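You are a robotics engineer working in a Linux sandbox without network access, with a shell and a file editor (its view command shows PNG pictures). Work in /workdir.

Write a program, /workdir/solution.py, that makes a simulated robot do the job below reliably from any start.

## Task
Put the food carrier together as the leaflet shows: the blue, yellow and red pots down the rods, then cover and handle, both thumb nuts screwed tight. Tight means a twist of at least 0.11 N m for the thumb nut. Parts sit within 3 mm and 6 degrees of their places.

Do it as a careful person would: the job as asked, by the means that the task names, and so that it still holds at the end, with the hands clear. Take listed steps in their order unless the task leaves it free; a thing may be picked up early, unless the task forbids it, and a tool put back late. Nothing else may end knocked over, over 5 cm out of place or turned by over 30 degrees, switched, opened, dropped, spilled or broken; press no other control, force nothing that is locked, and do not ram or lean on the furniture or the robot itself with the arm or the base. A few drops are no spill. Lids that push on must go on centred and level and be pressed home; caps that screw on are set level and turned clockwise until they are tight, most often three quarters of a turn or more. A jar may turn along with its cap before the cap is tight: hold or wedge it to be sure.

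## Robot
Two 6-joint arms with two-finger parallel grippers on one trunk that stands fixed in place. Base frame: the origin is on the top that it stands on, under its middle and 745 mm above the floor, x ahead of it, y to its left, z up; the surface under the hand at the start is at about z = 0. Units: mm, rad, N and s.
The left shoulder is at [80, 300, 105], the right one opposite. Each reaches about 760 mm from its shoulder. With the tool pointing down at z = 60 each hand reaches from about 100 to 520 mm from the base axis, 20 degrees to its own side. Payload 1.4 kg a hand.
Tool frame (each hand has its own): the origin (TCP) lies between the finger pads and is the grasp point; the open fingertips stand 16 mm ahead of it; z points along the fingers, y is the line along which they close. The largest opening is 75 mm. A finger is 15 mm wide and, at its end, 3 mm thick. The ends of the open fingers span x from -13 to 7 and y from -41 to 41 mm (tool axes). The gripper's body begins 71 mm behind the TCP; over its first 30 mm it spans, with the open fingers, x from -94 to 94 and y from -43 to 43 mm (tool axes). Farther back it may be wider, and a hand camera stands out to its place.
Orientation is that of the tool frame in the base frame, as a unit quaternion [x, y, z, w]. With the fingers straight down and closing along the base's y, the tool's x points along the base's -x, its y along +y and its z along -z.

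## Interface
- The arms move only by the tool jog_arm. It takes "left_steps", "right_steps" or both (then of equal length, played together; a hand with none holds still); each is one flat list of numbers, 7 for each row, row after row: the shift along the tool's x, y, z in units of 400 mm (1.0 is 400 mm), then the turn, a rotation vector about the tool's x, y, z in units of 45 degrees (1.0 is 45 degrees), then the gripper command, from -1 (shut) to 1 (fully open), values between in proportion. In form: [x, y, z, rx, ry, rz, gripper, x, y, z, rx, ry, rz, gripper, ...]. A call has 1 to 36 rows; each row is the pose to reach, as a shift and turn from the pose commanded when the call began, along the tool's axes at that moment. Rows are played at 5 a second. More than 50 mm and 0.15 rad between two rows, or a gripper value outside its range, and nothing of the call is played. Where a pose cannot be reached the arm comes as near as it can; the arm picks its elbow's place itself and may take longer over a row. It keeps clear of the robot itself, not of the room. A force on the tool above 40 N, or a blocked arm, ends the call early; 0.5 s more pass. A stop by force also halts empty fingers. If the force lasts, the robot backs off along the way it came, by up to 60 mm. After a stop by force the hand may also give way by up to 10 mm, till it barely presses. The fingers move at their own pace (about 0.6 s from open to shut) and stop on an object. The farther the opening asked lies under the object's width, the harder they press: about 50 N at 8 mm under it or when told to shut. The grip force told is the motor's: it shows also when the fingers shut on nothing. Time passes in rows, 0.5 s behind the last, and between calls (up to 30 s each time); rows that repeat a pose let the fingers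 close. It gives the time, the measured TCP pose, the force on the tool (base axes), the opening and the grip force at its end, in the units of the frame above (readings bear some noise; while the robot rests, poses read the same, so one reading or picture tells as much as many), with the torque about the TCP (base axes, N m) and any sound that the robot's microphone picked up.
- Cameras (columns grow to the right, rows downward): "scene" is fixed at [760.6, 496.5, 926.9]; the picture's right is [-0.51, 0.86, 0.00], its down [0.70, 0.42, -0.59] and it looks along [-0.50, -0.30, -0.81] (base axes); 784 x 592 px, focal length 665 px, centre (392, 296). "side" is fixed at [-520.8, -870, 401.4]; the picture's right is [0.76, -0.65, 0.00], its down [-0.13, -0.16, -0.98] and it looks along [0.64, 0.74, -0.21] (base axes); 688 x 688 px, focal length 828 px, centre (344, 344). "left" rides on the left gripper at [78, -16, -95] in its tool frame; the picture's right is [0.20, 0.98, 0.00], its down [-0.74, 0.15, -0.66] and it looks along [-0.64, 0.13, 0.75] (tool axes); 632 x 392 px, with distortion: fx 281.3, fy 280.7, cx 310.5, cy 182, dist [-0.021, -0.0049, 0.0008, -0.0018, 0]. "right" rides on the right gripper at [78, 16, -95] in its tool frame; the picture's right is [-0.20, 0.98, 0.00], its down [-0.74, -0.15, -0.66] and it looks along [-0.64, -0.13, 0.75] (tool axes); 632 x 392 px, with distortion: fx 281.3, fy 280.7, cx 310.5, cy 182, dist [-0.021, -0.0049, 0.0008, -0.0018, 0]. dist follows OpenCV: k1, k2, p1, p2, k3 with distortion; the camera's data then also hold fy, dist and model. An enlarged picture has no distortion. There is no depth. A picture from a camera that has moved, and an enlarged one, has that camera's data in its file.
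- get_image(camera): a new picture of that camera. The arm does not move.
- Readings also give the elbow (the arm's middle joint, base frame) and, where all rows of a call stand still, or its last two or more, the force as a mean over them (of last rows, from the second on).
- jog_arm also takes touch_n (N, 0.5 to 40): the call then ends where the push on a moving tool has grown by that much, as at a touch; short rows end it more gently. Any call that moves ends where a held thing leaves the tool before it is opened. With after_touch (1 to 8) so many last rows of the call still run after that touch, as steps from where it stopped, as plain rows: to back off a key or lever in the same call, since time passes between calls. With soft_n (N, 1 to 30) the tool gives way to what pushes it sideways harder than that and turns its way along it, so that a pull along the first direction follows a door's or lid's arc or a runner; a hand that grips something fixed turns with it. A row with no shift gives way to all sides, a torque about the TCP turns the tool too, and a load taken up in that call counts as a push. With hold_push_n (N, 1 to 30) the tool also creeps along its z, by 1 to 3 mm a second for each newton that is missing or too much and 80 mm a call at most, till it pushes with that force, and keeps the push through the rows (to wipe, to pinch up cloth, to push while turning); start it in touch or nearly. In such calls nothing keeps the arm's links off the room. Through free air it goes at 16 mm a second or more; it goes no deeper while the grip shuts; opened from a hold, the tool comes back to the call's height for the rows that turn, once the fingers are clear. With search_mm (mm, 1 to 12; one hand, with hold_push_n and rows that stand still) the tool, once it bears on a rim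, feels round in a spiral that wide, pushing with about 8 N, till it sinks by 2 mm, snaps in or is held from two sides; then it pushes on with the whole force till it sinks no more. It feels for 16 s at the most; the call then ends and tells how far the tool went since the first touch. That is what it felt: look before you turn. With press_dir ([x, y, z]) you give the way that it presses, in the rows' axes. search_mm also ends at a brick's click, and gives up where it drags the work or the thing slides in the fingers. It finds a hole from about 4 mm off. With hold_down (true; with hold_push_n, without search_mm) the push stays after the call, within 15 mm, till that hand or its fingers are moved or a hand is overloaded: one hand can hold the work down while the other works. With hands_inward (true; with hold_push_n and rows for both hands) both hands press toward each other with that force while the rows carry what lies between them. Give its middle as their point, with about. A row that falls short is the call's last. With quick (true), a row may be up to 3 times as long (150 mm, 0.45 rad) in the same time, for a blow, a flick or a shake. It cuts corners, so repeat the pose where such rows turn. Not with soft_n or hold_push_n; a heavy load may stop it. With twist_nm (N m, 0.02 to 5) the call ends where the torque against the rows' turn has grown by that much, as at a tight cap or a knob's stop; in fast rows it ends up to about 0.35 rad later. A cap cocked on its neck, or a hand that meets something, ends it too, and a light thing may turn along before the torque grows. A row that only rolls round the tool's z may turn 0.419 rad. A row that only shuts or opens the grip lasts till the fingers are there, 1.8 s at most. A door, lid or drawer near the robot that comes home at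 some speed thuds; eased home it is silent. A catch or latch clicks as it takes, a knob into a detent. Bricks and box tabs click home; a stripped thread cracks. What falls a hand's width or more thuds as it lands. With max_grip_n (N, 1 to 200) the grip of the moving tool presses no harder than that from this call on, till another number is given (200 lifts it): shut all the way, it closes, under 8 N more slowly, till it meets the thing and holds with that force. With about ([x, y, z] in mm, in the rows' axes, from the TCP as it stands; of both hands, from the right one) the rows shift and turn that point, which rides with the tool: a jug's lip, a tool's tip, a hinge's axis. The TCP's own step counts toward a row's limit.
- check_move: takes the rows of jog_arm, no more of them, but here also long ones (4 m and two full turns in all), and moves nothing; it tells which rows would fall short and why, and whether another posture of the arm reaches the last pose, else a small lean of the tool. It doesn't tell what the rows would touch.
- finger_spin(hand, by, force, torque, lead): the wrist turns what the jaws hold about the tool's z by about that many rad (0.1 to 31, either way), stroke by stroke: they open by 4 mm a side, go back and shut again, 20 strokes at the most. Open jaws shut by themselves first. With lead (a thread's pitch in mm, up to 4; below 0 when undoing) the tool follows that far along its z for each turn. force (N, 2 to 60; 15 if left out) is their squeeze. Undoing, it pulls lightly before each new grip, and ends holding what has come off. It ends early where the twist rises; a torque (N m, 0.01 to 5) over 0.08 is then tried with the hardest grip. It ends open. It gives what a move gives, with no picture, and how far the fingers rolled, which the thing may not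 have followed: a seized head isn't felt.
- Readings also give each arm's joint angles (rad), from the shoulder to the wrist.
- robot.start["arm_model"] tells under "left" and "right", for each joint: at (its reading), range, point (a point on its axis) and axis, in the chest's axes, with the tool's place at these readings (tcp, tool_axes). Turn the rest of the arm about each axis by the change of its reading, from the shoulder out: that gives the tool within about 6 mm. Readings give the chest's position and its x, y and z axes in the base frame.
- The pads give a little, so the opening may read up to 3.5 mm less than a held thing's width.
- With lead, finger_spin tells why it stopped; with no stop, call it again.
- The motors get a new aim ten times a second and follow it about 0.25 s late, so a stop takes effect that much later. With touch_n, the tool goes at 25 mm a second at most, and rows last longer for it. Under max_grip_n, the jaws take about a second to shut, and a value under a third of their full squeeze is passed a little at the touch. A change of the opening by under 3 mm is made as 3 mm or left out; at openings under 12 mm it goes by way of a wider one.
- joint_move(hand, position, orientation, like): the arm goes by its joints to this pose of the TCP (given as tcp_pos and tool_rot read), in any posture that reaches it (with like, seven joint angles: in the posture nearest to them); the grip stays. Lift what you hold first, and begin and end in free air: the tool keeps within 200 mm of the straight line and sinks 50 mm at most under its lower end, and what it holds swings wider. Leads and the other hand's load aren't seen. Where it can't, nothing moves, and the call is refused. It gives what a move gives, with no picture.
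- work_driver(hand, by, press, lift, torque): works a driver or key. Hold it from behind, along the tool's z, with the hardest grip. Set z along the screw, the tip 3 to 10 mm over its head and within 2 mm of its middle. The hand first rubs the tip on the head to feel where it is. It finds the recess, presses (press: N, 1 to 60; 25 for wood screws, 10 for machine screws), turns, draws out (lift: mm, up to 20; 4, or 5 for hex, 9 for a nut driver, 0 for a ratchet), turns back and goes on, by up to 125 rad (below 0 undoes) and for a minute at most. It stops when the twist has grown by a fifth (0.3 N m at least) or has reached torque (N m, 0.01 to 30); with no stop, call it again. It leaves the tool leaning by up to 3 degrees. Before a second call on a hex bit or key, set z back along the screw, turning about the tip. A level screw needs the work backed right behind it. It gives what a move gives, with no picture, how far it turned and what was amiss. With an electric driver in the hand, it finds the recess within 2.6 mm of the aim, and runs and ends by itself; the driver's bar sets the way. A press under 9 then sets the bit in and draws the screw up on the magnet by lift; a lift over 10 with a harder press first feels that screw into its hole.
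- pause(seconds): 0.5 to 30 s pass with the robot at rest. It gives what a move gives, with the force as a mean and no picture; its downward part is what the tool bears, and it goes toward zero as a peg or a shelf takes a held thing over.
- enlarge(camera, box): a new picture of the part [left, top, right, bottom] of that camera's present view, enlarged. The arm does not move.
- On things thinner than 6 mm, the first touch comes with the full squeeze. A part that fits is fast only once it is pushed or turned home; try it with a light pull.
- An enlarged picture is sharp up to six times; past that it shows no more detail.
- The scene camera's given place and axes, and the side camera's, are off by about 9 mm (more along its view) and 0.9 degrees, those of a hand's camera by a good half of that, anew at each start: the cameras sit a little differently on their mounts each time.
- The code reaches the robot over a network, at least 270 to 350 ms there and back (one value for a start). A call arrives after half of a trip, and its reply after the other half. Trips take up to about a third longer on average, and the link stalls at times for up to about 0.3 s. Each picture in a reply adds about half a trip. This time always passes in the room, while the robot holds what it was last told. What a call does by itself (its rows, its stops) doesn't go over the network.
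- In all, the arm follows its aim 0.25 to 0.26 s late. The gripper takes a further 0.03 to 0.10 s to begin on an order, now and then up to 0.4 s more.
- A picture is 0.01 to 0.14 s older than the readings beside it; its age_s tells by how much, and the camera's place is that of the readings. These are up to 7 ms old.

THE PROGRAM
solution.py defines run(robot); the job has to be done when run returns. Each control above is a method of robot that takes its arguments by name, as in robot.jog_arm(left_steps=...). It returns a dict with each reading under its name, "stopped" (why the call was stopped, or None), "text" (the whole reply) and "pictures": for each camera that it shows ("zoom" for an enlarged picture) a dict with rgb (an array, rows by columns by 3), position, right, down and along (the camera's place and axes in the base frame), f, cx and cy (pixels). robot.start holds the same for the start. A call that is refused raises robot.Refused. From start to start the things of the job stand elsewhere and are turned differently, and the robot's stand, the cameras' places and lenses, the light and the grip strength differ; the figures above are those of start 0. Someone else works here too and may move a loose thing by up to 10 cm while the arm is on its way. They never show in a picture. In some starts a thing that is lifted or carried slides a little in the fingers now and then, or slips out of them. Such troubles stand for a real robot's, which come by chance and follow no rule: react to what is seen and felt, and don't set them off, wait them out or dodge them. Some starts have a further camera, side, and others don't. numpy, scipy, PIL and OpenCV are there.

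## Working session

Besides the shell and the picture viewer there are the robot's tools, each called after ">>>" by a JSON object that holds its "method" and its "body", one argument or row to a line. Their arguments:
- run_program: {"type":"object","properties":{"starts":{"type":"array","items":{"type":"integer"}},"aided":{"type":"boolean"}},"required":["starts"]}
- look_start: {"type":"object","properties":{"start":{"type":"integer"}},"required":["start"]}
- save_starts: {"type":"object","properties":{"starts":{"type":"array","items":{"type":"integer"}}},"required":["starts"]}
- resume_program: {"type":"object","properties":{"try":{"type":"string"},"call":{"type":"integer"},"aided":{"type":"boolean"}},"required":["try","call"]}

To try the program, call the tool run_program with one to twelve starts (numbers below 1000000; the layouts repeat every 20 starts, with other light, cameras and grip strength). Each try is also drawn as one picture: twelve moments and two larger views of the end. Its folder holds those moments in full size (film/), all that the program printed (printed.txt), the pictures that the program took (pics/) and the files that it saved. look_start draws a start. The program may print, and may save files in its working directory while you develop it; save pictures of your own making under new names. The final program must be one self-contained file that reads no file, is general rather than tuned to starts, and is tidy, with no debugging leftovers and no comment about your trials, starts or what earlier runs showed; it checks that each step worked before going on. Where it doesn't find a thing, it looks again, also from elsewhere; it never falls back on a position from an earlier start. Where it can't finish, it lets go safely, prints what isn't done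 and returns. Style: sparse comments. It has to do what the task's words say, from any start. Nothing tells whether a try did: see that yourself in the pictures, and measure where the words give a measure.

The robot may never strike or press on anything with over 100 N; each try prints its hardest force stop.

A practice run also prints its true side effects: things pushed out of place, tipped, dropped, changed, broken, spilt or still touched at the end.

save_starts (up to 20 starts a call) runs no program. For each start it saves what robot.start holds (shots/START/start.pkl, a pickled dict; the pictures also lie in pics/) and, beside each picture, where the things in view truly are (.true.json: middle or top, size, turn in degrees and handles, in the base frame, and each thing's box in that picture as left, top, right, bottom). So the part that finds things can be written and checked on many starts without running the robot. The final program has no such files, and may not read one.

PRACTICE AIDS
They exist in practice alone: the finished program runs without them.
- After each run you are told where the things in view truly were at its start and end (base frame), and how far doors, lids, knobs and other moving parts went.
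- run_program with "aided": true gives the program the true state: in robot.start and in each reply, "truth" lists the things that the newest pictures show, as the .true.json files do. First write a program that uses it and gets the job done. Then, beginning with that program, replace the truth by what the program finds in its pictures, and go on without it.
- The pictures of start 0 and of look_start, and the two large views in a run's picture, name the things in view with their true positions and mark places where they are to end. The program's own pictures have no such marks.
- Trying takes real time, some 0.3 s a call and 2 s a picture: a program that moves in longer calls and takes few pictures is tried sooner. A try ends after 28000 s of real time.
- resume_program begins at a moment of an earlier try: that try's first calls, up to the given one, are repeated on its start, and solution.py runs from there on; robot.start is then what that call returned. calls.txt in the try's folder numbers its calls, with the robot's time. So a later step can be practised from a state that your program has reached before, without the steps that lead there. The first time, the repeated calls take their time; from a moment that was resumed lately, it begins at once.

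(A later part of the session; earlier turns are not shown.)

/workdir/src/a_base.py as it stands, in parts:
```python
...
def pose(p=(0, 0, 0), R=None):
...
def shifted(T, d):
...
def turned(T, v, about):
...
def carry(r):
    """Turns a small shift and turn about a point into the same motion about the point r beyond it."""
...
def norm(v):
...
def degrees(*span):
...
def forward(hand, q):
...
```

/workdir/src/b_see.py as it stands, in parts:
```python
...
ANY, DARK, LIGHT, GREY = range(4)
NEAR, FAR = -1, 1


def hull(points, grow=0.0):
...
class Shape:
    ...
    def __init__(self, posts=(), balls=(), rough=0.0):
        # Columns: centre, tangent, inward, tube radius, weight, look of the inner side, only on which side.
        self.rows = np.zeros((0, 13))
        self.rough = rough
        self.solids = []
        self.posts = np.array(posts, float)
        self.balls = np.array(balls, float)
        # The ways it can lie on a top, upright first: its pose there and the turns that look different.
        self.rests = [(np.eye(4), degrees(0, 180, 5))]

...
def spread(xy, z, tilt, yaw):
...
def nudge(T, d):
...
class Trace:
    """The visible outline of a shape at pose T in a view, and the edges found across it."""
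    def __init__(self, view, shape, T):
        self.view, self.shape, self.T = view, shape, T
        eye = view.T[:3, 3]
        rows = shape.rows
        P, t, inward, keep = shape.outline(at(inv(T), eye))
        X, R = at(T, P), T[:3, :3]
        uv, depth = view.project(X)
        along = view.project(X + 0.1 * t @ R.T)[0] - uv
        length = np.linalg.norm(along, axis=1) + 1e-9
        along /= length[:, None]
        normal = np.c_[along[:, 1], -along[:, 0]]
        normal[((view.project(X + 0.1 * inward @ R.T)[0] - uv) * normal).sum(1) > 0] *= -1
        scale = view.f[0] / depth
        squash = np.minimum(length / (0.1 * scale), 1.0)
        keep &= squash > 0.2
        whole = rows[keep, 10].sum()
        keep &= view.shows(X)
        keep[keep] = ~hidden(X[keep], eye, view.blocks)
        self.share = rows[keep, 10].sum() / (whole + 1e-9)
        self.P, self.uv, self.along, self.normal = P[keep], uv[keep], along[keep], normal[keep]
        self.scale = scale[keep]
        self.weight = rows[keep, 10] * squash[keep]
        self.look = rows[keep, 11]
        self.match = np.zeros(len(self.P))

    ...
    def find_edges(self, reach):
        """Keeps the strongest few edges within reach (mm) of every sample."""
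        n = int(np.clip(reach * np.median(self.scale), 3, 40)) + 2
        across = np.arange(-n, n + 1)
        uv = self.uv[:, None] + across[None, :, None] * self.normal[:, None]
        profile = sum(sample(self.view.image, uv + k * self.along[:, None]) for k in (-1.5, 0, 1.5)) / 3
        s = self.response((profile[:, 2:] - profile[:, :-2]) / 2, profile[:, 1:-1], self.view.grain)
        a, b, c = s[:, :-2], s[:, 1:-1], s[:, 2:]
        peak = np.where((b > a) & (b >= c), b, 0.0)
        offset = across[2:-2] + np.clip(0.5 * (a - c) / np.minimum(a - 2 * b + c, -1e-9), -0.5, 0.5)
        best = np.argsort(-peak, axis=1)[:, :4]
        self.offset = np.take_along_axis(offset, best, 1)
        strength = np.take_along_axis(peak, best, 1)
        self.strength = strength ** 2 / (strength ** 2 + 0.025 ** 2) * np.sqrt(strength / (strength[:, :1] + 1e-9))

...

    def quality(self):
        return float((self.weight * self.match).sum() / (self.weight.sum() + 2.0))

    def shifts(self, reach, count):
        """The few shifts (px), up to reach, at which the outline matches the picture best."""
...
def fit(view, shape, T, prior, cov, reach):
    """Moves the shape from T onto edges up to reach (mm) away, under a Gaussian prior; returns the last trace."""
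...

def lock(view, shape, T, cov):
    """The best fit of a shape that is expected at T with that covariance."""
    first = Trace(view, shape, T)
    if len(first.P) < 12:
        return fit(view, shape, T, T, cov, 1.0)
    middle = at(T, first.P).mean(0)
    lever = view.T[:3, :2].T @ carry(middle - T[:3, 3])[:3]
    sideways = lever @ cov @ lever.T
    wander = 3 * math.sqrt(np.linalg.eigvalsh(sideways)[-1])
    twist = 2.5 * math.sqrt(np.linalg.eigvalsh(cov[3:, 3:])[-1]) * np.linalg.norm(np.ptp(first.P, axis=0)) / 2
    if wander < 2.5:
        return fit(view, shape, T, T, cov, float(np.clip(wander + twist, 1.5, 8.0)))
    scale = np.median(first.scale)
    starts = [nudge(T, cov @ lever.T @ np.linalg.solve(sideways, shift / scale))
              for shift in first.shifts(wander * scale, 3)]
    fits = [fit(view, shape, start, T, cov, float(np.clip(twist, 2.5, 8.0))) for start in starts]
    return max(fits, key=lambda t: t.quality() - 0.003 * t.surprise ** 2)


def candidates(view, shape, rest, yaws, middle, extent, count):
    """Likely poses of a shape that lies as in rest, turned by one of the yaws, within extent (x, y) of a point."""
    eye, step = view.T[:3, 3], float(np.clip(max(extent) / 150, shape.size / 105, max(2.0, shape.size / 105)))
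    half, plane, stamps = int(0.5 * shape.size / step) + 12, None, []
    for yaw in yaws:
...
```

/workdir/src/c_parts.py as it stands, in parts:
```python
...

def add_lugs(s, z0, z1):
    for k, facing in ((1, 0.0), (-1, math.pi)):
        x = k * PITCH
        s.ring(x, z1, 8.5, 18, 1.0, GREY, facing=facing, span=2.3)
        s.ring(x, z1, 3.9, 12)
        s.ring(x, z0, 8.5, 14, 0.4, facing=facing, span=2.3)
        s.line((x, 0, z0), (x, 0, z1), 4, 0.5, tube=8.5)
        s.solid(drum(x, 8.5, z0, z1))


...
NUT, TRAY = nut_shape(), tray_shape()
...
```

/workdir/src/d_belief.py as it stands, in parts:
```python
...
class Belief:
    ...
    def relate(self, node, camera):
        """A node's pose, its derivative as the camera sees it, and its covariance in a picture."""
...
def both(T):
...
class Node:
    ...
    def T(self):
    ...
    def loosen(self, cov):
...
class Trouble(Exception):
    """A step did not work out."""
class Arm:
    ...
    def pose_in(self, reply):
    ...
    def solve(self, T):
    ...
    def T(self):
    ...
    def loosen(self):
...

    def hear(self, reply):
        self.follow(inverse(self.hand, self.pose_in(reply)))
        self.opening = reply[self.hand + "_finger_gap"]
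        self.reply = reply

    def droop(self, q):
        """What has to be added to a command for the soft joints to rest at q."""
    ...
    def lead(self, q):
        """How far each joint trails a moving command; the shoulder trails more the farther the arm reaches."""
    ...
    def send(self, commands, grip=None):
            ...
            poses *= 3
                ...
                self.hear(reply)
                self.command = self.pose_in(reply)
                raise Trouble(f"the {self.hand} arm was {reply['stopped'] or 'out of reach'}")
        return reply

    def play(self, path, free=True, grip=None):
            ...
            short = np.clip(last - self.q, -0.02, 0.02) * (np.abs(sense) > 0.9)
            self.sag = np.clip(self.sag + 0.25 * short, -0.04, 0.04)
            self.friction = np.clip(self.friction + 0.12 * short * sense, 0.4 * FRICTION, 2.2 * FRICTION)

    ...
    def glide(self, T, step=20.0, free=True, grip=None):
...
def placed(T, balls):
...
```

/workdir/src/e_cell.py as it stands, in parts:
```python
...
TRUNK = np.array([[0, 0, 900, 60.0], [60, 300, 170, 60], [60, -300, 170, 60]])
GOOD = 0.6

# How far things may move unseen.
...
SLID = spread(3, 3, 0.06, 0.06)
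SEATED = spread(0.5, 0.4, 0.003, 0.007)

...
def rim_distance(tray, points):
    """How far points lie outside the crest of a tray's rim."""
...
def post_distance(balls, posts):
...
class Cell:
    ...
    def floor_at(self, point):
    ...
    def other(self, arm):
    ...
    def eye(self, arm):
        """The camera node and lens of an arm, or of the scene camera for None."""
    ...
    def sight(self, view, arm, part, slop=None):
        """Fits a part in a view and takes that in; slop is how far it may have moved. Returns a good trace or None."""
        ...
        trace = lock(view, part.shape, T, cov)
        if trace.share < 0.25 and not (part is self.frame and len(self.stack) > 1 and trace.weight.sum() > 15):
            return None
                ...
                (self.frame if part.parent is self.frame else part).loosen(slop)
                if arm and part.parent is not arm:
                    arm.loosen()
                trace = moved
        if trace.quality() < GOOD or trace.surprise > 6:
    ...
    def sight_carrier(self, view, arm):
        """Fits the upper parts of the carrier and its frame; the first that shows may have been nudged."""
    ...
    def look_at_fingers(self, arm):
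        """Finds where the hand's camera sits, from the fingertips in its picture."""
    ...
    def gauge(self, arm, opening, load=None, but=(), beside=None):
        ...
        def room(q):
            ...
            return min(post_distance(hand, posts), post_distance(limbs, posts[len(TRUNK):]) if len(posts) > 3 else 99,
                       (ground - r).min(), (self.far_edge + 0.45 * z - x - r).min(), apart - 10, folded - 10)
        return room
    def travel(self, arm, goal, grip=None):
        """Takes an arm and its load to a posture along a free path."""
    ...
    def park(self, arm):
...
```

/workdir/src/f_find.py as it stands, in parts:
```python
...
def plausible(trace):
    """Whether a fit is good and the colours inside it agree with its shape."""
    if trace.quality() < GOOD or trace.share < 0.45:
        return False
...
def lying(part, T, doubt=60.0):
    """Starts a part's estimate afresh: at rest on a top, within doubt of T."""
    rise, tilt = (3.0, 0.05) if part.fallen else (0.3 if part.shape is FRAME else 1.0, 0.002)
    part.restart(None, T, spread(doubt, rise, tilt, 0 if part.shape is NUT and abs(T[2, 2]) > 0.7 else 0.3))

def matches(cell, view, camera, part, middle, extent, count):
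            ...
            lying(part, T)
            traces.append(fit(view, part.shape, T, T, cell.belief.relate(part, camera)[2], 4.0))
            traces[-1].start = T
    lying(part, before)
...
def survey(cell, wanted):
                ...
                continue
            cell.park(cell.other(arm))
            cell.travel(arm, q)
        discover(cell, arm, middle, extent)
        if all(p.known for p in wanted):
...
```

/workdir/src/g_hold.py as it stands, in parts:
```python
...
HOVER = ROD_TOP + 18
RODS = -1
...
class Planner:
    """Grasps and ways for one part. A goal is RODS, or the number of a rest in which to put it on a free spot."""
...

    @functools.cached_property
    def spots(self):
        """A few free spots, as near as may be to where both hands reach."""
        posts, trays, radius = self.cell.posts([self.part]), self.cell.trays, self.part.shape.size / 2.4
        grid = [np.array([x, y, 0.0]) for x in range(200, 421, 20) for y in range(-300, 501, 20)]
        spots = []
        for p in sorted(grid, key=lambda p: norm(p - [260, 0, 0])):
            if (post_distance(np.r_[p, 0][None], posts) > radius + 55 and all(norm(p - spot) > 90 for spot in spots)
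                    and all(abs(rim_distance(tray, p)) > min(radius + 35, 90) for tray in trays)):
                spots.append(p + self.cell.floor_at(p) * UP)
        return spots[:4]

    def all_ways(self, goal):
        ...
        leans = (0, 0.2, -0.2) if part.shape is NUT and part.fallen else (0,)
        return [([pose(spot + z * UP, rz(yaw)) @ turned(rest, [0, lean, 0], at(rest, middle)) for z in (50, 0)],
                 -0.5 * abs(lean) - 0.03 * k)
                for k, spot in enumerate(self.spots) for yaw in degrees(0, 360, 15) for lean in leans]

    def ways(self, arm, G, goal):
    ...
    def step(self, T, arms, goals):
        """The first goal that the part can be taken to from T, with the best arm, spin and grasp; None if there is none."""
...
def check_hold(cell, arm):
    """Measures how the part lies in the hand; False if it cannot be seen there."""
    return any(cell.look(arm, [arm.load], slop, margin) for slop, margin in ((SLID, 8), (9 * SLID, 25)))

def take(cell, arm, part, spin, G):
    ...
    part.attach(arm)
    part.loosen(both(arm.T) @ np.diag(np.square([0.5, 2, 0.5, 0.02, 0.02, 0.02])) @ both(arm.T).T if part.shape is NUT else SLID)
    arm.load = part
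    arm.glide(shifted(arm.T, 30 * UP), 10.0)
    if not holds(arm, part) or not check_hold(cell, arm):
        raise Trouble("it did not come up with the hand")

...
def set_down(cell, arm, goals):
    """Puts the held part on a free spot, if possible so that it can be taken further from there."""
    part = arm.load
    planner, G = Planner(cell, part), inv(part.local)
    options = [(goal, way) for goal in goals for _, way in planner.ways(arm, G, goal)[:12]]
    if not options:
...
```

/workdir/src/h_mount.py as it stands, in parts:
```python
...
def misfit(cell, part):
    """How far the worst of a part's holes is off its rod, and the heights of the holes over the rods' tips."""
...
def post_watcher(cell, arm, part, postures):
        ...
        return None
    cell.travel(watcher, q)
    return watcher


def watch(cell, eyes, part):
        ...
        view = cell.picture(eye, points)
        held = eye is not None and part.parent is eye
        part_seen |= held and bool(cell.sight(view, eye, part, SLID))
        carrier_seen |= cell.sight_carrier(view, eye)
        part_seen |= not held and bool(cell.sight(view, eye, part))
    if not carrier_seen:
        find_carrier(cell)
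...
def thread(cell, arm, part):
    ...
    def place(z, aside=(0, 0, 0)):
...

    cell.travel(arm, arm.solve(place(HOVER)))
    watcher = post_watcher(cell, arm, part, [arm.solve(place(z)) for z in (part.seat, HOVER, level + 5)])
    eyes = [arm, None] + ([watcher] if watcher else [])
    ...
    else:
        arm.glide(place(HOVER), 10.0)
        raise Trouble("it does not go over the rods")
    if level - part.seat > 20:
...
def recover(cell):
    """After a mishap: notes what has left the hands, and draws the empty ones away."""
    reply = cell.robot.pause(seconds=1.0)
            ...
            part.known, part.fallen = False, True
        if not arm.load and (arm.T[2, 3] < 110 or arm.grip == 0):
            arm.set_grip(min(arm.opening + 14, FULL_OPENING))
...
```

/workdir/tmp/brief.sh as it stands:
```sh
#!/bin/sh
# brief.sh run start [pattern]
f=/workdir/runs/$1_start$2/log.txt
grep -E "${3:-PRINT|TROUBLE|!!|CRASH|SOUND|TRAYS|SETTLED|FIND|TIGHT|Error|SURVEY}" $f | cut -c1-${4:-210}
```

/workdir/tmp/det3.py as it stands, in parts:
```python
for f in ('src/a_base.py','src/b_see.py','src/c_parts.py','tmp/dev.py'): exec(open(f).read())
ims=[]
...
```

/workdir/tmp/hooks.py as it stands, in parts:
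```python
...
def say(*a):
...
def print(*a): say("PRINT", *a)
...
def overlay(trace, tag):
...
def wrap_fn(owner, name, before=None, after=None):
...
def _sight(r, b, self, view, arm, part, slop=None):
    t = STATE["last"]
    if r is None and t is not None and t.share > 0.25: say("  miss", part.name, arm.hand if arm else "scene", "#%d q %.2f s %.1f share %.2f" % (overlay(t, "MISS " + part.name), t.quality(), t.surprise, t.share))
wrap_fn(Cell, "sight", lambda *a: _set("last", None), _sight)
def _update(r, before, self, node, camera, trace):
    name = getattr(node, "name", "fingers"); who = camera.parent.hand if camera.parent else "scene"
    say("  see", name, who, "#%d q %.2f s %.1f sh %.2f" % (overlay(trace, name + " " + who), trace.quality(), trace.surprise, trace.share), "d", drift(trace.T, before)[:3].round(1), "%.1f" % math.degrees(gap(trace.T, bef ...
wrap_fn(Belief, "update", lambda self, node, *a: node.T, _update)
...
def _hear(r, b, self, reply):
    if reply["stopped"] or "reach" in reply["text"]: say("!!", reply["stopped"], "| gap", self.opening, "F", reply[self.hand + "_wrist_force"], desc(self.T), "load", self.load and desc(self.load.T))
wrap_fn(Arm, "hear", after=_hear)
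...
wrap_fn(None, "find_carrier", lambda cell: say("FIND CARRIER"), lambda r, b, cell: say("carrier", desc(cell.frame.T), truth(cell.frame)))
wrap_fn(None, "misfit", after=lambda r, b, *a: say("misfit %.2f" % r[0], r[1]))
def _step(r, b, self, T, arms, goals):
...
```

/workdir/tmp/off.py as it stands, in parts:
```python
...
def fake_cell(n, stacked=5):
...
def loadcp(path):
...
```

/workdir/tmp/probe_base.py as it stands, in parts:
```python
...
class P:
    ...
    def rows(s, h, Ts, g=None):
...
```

```bash
cd /workdir && cp -r src tmp/src_v2 && cat > tmp/ed.py <<'E'
def ed(f, *pairs):
    s = open('/workdir/' + f).read()
    for a, b in zip(pairs[::2], pairs[1::2]):
        assert s.count(a) == 1, (f, s.count(a), a[:70])
        s = s.replace(a, b)
    open('/workdir/' + f, 'w').write(s)
E
cat > tmp/e1.py <<'E'
exec(open('/workdir/tmp/ed.py').read())
ed('src/b_see.py',
"NEAR, FAR = -1, 1\n", "NEAR, FAR = -1, 1\nGOOD = 0.6\n",
"        self.rough = rough\n", "        self.rough = rough\n        # If it is round but for its lugs, how far out they begin.\n        self.lugs = math.inf\n",
'''        self.share = rows[keep, 10].sum() / (whole + 1e-9)
''', '''        self.share = rows[keep, 10].sum() / (whole + 1e-9)
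        lug = np.abs(rows[:, 0]) > shape.lugs
        keep &= ~lug | (rows[keep & lug, 10].sum() > 15)
        self.lug = lug[keep]
''',
'''        n = int(np.clip(reach * np.median(self.scale), 3, 40)) + 2
        across = np.arange(-n, n + 1)
''', '''        reach = max(3.0, reach * np.median(self.scale))
        stride = max(1.0, reach / 36)
        across = stride * np.arange(-int(reach / stride) - 2, int(reach / stride) + 3)
''',
"across[2:-2] + np.clip(", "across[2:-2] + stride * np.clip(",
'''    def quality(self):
        return float((self.weight * self.match).sum() / (self.weight.sum() + 2.0))
''', '''    def matched(self, which=slice(None)):
        return float((self.weight * self.match)[which].sum() / (self.weight[which].sum() + 2.0))

    def quality(self):
        return min(self.matched(), self.matched(self.lug) + 0.15 if self.lug.any() else 1)

    def whole(self):
        """Whether enough is in sight to tell the turn about the shape's axis."""
        return self.shape.lugs == math.inf or self.lug.any()

    def worth(self):
        return self.quality() + 0.04 * self.whole() - 0.003 * self.surprise ** 2
''',
'''def lock(view, shape, T, cov):''', '''def respun(trace, prior, cov):
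    """Tries a round shape at other turns about its axis if its lugs do not match."""
    axis = trace.T[:3, 2]
    span = min(3 * math.sqrt(axis @ cov[3:, 3:] @ axis), math.pi / 2)
    if trace.shape.lugs == math.inf or span < 0.04 or trace.matched(~trace.lug) < GOOD or trace.matched(trace.lug) > GOOD:
        return trace
    others = [fit(trace.view, trace.shape, trace.T @ pose(R=rz(a)), prior, cov, 4.0)
              for a in np.linspace(-span, span, 2 + int(span / 0.05))]
    return max([trace] + [t for t in others if t.matched(t.lug) > GOOD], key=Trace.worth)


def lock(view, shape, T, cov):''',
'''    if wander < 2.5:
        return fit(view, shape, T, T, cov, float(np.clip(wander + twist, 1.5, 8.0)))
    scale = np.median(first.scale)
    starts = [nudge(T, cov @ lever.T @ np.linalg.solve(sideways, shift / scale))
              for shift in first.shifts(wander * scale, 3)]
    fits = [fit(view, shape, start, T, cov, float(np.clip(twist, 2.5, 8.0))) for start in starts]
    return max(fits, key=lambda t: t.quality() - 0.003 * t.surprise ** 2)
''', '''    scale = np.median(first.scale)
    steps, reach = [np.zeros(6)], min(wander + twist, 8.0)
    if wander > 2.5:
        steps = [cov @ lever.T @ np.linalg.solve(sideways, shift / scale) for shift in first.shifts(wander * scale, 3)]
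        reach = np.clip(twist, 2.5, 8.0)
    fits = [fit(view, shape, nudge(T, d), T, cov, max(reach, 1.5)) for d in steps]
    if twist > 4 and max(t.matched() for t in fits) < 0.72:
        steps = np.random.default_rng(0).multivariate_normal(np.zeros(6), 1.5 * cov, 12)
        fits += [fit(view, shape, nudge(T, d), T, cov, 5.0) for d in steps]
    return respun(max(fits, key=lambda t: t.matched() - 0.003 * t.surprise ** 2), T, cov)
''')
ed('src/c_parts.py', "def add_lugs(s, z0, z1):\n", "def add_lugs(s, z0, z1):\n    s.lugs = 62.0\n")
ed('src/d_belief.py',
'''    def hear(self, reply):''', '''    def slip(self):
        """How far the load may have slid between the pads."""
        M = carry(self.load.T[:3, 3] - self.T[:3, 3]) @ both(self.T)
        return M @ np.diag(np.square([3, 1.2, 3, 0.035, 0.08, 0.035])) @ M.T

    def hear(self, reply):''',
'''                self.command = self.pose_in(reply)
                raise Trouble(f"the {self.hand} arm was {reply['stopped'] or 'out of reach'}")''',
'''                self.command = self.pose_in(reply) if reply["stopped"] else forward(self.hand, self.reading + self.droop(self.q))
                raise Trouble(f"the {self.hand} arm was {reply['stopped'] or 'out of reach'}")''',
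'''            self.sag = np.clip(self.sag + 0.25 * short, -0.04, 0.04)
''', '''            beyond = last - self.q - np.clip(last - self.q, -1.5 * self.lead(last), 1.5 * self.lead(last))
            self.sag = np.clip(self.sag + 0.25 * short + 0.5 * beyond, -0.06, 0.06)
''')
ed('src/e_cell.py',
"GOOD = 0.6\n", "",
"SEATED = spread", "SPUN = spread(1.2, 1.2, 0.01, 0.1)\nSEATED = spread",
"not (part is self.frame and len(self.stack) > 1 and trace.weight.sum() > 15)", "not (part is self.frame and trace.weight.sum() > 15)",
'''                if arm and part.parent is not arm:
                    arm.loosen()
''', '''                for mover in {arm} ^ {part.parent}:
                    if isinstance(mover, Arm):
                        mover.loosen()
''',
"apart - 10, folded - 10", "apart - 45, folded - 10")
ed('src/f_find.py',
"    if trace.quality() < GOOD or trace.share < 0.45:", "    if trace.quality() < GOOD or trace.share < 0.45 or not trace.whole():",
"> 0.7 else 0.3))", "> 0.7 else 0.55))",
'''            traces.append(fit(view, part.shape, T, T, cell.belief.relate(part, camera)[2], 4.0))
''', '''            cov = cell.belief.relate(part, camera)[2]
            traces.append(respun(fit(view, part.shape, T, T, cov, 8.0 if part.fallen and not part.end else 4.0), T, cov))
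''',
"(3.0, 0.05) if part.fallen", "(4.0, 0.07) if part.fallen")
ed('src/g_hold.py',
'''    @functools.cached_property
    def spots(self):
        """A few free spots, as near as may be to where both hands reach."""
        posts, trays, radius = self.cell.posts([self.part]), self.cell.trays, self.part.shape.size / 2.4
        grid = [np.array([x, y, 0.0]) for x in range(200, 421, 20) for y in range(-300, 501, 20)]
        spots = []
        for p in sorted(grid, key=lambda p: norm(p - [260, 0, 0])):
            if (post_distance(np.r_[p, 0][None], posts) > radius + 55 and all(norm(p - spot) > 90 for spot in spots)
                    and all(abs(rim_distance(tray, p)) > min(radius + 35, 90) for tray in trays)):
                spots.append(p + self.cell.floor_at(p) * UP)
        return spots[:4]
''', '''    def spots(self, rest):
        """Level poses at a few free spots for the part in a rest, as near as may be to where both hands reach."""
        cell, margin = self.cell, 35 if self.part.shape is NUT else 12
        posts, trays, balls = cell.posts([self.part]), cell.trays, placed(rest, self.part.shape.balls)

        def free(T):
            there = placed(T, balls)
            return (post_distance(there * [1, 1, 0, 1], posts) > margin + 20
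                    and all((np.abs(rim_distance(tray, there)) > there[:, 3] + margin).all() for tray in trays))

        grid = [np.array([x, y, 0.0]) for x in range(200, 421, 20) for y in range(-300, 501, 20)]
        spots = []
        for p in sorted(grid, key=lambda p: norm(p - [260, 0, 0])):
            if len(spots) < 4 and all(norm(p - spot[0][:3, 3]) > 80 for spot in spots):
                poses = list(filter(free, (pose(p + cell.floor_at(p) * UP, rz(yaw)) for yaw in degrees(0, 360, 15))))
                spots += [poses] * (len(poses) >= 8)
        return spots
''',
'''        return [([pose(spot + z * UP, rz(yaw)) @ turned(rest, [0, lean, 0], at(rest, middle)) for z in (50, 0)],
                 -0.5 * abs(lean) - 0.03 * k)
                for k, spot in enumerate(self.spots) for yaw in degrees(0, 360, 15) for lean in leans]
''', '''        return [([shifted(T, z * UP) @ turned(rest, [0, lean, 0], at(rest, middle)) for z in (50, 0)], -0.5 * abs(lean) - 0.03 * k)
                for k, spot in enumerate(self.spots(rest)) for T in spot for lean in leans]
''',
"for slop, margin in ((SLID, 8), (9 * SLID, 25)))", "for slop, margin in ((arm.slip(), 8), (6 * arm.slip(), 25)))",
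'''    part.loosen(both(arm.T) @ np.diag(np.square([0.5, 2, 0.5, 0.02, 0.02, 0.02])) @ both(arm.T).T if part.shape is NUT else SLID)
    arm.load = part
''', '''    arm.load = part
    sideways = both(arm.T) @ np.diag(np.square([0.5, 2, 0.5, 0.02, 0.02, 0.02])) @ both(arm.T).T
    part.loosen(sideways + (0 if part.shape is NUT else 0.3 * arm.slip()))
''',
'''    part = arm.load
    planner, G''', '''    part = arm.load
    cell.park(cell.other(arm))
    planner, G''')
ed('src/h_mount.py',
'''        held = eye is not None and part.parent is eye
        part_seen |= held and bool(cell.sight(view, eye, part, SLID))
        carrier_seen |= cell.sight_carrier(view, eye)
        part_seen |= not held and bool(cell.sight(view, eye, part))
''', '''        slop = None if part.parent is cell.frame else eye.slip() if eye is part.parent else SPUN
        trace = cell.sight(view, eye, part, slop)
        part_seen |= bool(trace and trace.whole())
        carrier_seen |= cell.sight_carrier(view, eye)
''',
"    cell.travel(arm, arm.solve(place(HOVER)))\n", "    cell.park(cell.other(arm))\n    cell.travel(arm, arm.solve(place(HOVER)))\n",
"    cell.travel(watcher, q)\n", "    cell.travel(watcher, q)\n    cell.look_at_fingers(watcher)\n",
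'''        arm.glide(place(HOVER), 10.0)
        raise Trouble("it does not go over the rods")''', '''        raise Trouble("it does not go over the rods")''',
'''        if not arm.load and (arm.T[2, 3] < 110''', '''        if arm.load and misfit(cell, arm.load)[0] < 20:
            with contextlib.suppress(Trouble):
                arm.glide(shifted(arm.T, max(HOVER - arm.load.T[2, 3], 0) * UP), 10.0, free=False)
        if not arm.load and (arm.T[2, 3] < 110''',
"and draws the empty ones away.", "and draws the hands away.")
ed('tmp/hooks.py',
'''"#%d q %.2f s %.1f sh %.2f" % (overlay(trace, name + " " + who), trace.quality(), trace.surprise, trace.share)''',
'''"#%d q %.2f s %.1f sh %.2f%s" % (overlay(trace, name + " " + who), trace.quality(), trace.surprise, trace.share, " lug %.2f/%.0f" % (trace.matched(trace.lug), trace.weight[trace.lug].sum()) if trace.shape.lugs < 99 else "")''',
'''"#%d q %.2f s %.1f share %.2f" % (overlay(t, "MISS " + part.name), t.quality(), t.surprise, t.share)''',
'''"#%d q %.2f s %.1f share %.2f all %.2f" % (overlay(t, "MISS " + part.name), t.quality(), t.surprise, t.share, t.matched())''',
'''say("!!", reply["stopped"],''', '''say("!!", reply["stopped"] or [l for l in reply["text"].split("\\n") if "reach" in l],''',
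'''wrap_fn(None, "misfit", after=lambda r, b, *a: say("misfit %.2f" % r[0], r[1]))''', '''wrap_fn(None, "misfit", after=lambda r, b, *a: r[0] < 20 and say("misfit %.2f" % r[0], r[1]))''')
E
python3 tmp/e1.py && ./build.sh tmp/hooks.py tmp/exp.py && cat > tmp/t3.py <<'E'
exec(open('/workdir/tmp/off.py').read())
import time
for n in range(20):
    c=fake_cell(n,3); t=time.time(); out=[]
    for part in (c.cover,c.handle):
        s=Planner(c,part).step(part.T,c.arms.values(),range(RODS,1)); out.append(s and (s[0],s[1].hand))
    p=Planner(c,c.cover); print(n,out,[(tuple(s[0][:2,3].astype(int)),len(s)) for s in p.spots(np.eye(4))],'%.1f'%(time.time()-t))
E
python3 tmp/t3.py | sed 's/np.int64//g'
```

```text
0 [(-1, 'right'), (-1, 'left')] [(((220), (20)), 16), (((200), (100)), 24), (((300), (-140)), 8), (((240), (180)), 20)] 0.6
1 [(-1, 'left'), (-1, 'left')] [(((260), (80)), 8), (((300), (-80)), 8), (((200), (140)), 24), (((300), (-160)), 18)] 0.5
2 [(-1, 'right'), (-1, 'left')] [(((240), (40)), 8), (((300), (-120)), 8), (((200), (120)), 20), (((240), (200)), 16)] 0.6
3 [(0, 'right'), (-1, 'left')] [(((260), (20)), 14), (((200), (80)), 24), (((300), (-140)), 8), (((240), (160)), 16)] 0.7
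4 [(-1, 'left'), (-1, 'left')] [(((260), (80)), 10), (((300), (-100)), 12), (((200), (140)), 24), (((300), (-180)), 18)] 0.6
5 [(-1, 'right'), (-1, 'left')] [(((240), (20)), 10), (((200), (100)), 18), (((300), (-140)), 8), (((240), (180)), 14)] 0.6
6 [(-1, 'right'), (-1, 'left')] [(((200), (60)), 16), (((300), (-120)), 12), (((220), (160)), 16), (((300), (-200)), 18)] 0.7
7 [(-1, 'right'), (-1, 'left')] [(((240), (20)), 10), (((220), (100)), 16), (((300), (-140)), 8), (((200), (180)), 24)] 0.6
8 [(-1, 'right'), (-1, 'left')] [(((220), (20)), 10), (((200), (100)), 24), (((300), (-140)), 8), (((260), (180)), 14)] 0.7
9 [(-1, 'right'), (-1, 'left')] [(((240), (0)), 16), (((220), (80)), 20), (((240), (160)), 20), (((300), (-180)), 8)] 0.6
10 [(-1, 'right'), (-1, 'left')] [(((220), (20)), 16), (((200), (100)), 22), (((300), (-140)), 8), (((260), (180)), 16)] 0.6
11 [(0, 'right'), (-1, 'left')] [(((260), (20)), 14), (((200), (80)), 24), (((300), (-140)), 8), (((240), (160)), 16)] 0.8
12 [(0, 'right'), (-1, 'left')] [(((260), (20)), 14), (((200), (80)), 24), (((300), (-140)), 8), (((220), (160)), 14)] 0.8
13 [(0, 'right'), (-1, 'left')] [(((260), (20)), 14), (((200), (80)), 24), (((300), (-140)), 8), (((200), (180)), 20)] 0.9
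14 [(0, 'right'), (-1, 'left')] [(((260), (20)), 14), (((200), (80)), 24), (((300), (-140)), 8), (((220), (160)), 20)] 0.8
15 [(-1, 'right'), (-1, 'left')] [(((240), (0)), 16), (((220), (80)), 16), (((260), (160)), 14), (((300), (-180)), 8)] 0.6
16 [(0, 'right'), (-1, 'left')] [(((260), (20)), 14), (((200), (80)), 24), (((300), (-140)), 8), (((220), (160)), 18)] 0.8
17 [(0, 'right'), (-1, 'left')] [(((260), (20)), 14), (((200), (80)), 24), (((300), (-140)), 8), (((240), (160)), 14)] 0.8
18 [(-1, 'right'), (-1, 'left')] [(((260), (20)), 8), (((200), (80)), 24), (((220), (160)), 18), (((300), (-160)), 12)] 0.6
19 [(0, 'right'), (-1, 'left')] [(((260), (20)), 10), (((200), (80)), 24), (((300), (-140)), 8), (((220), (160)), 16)] 0.8
```

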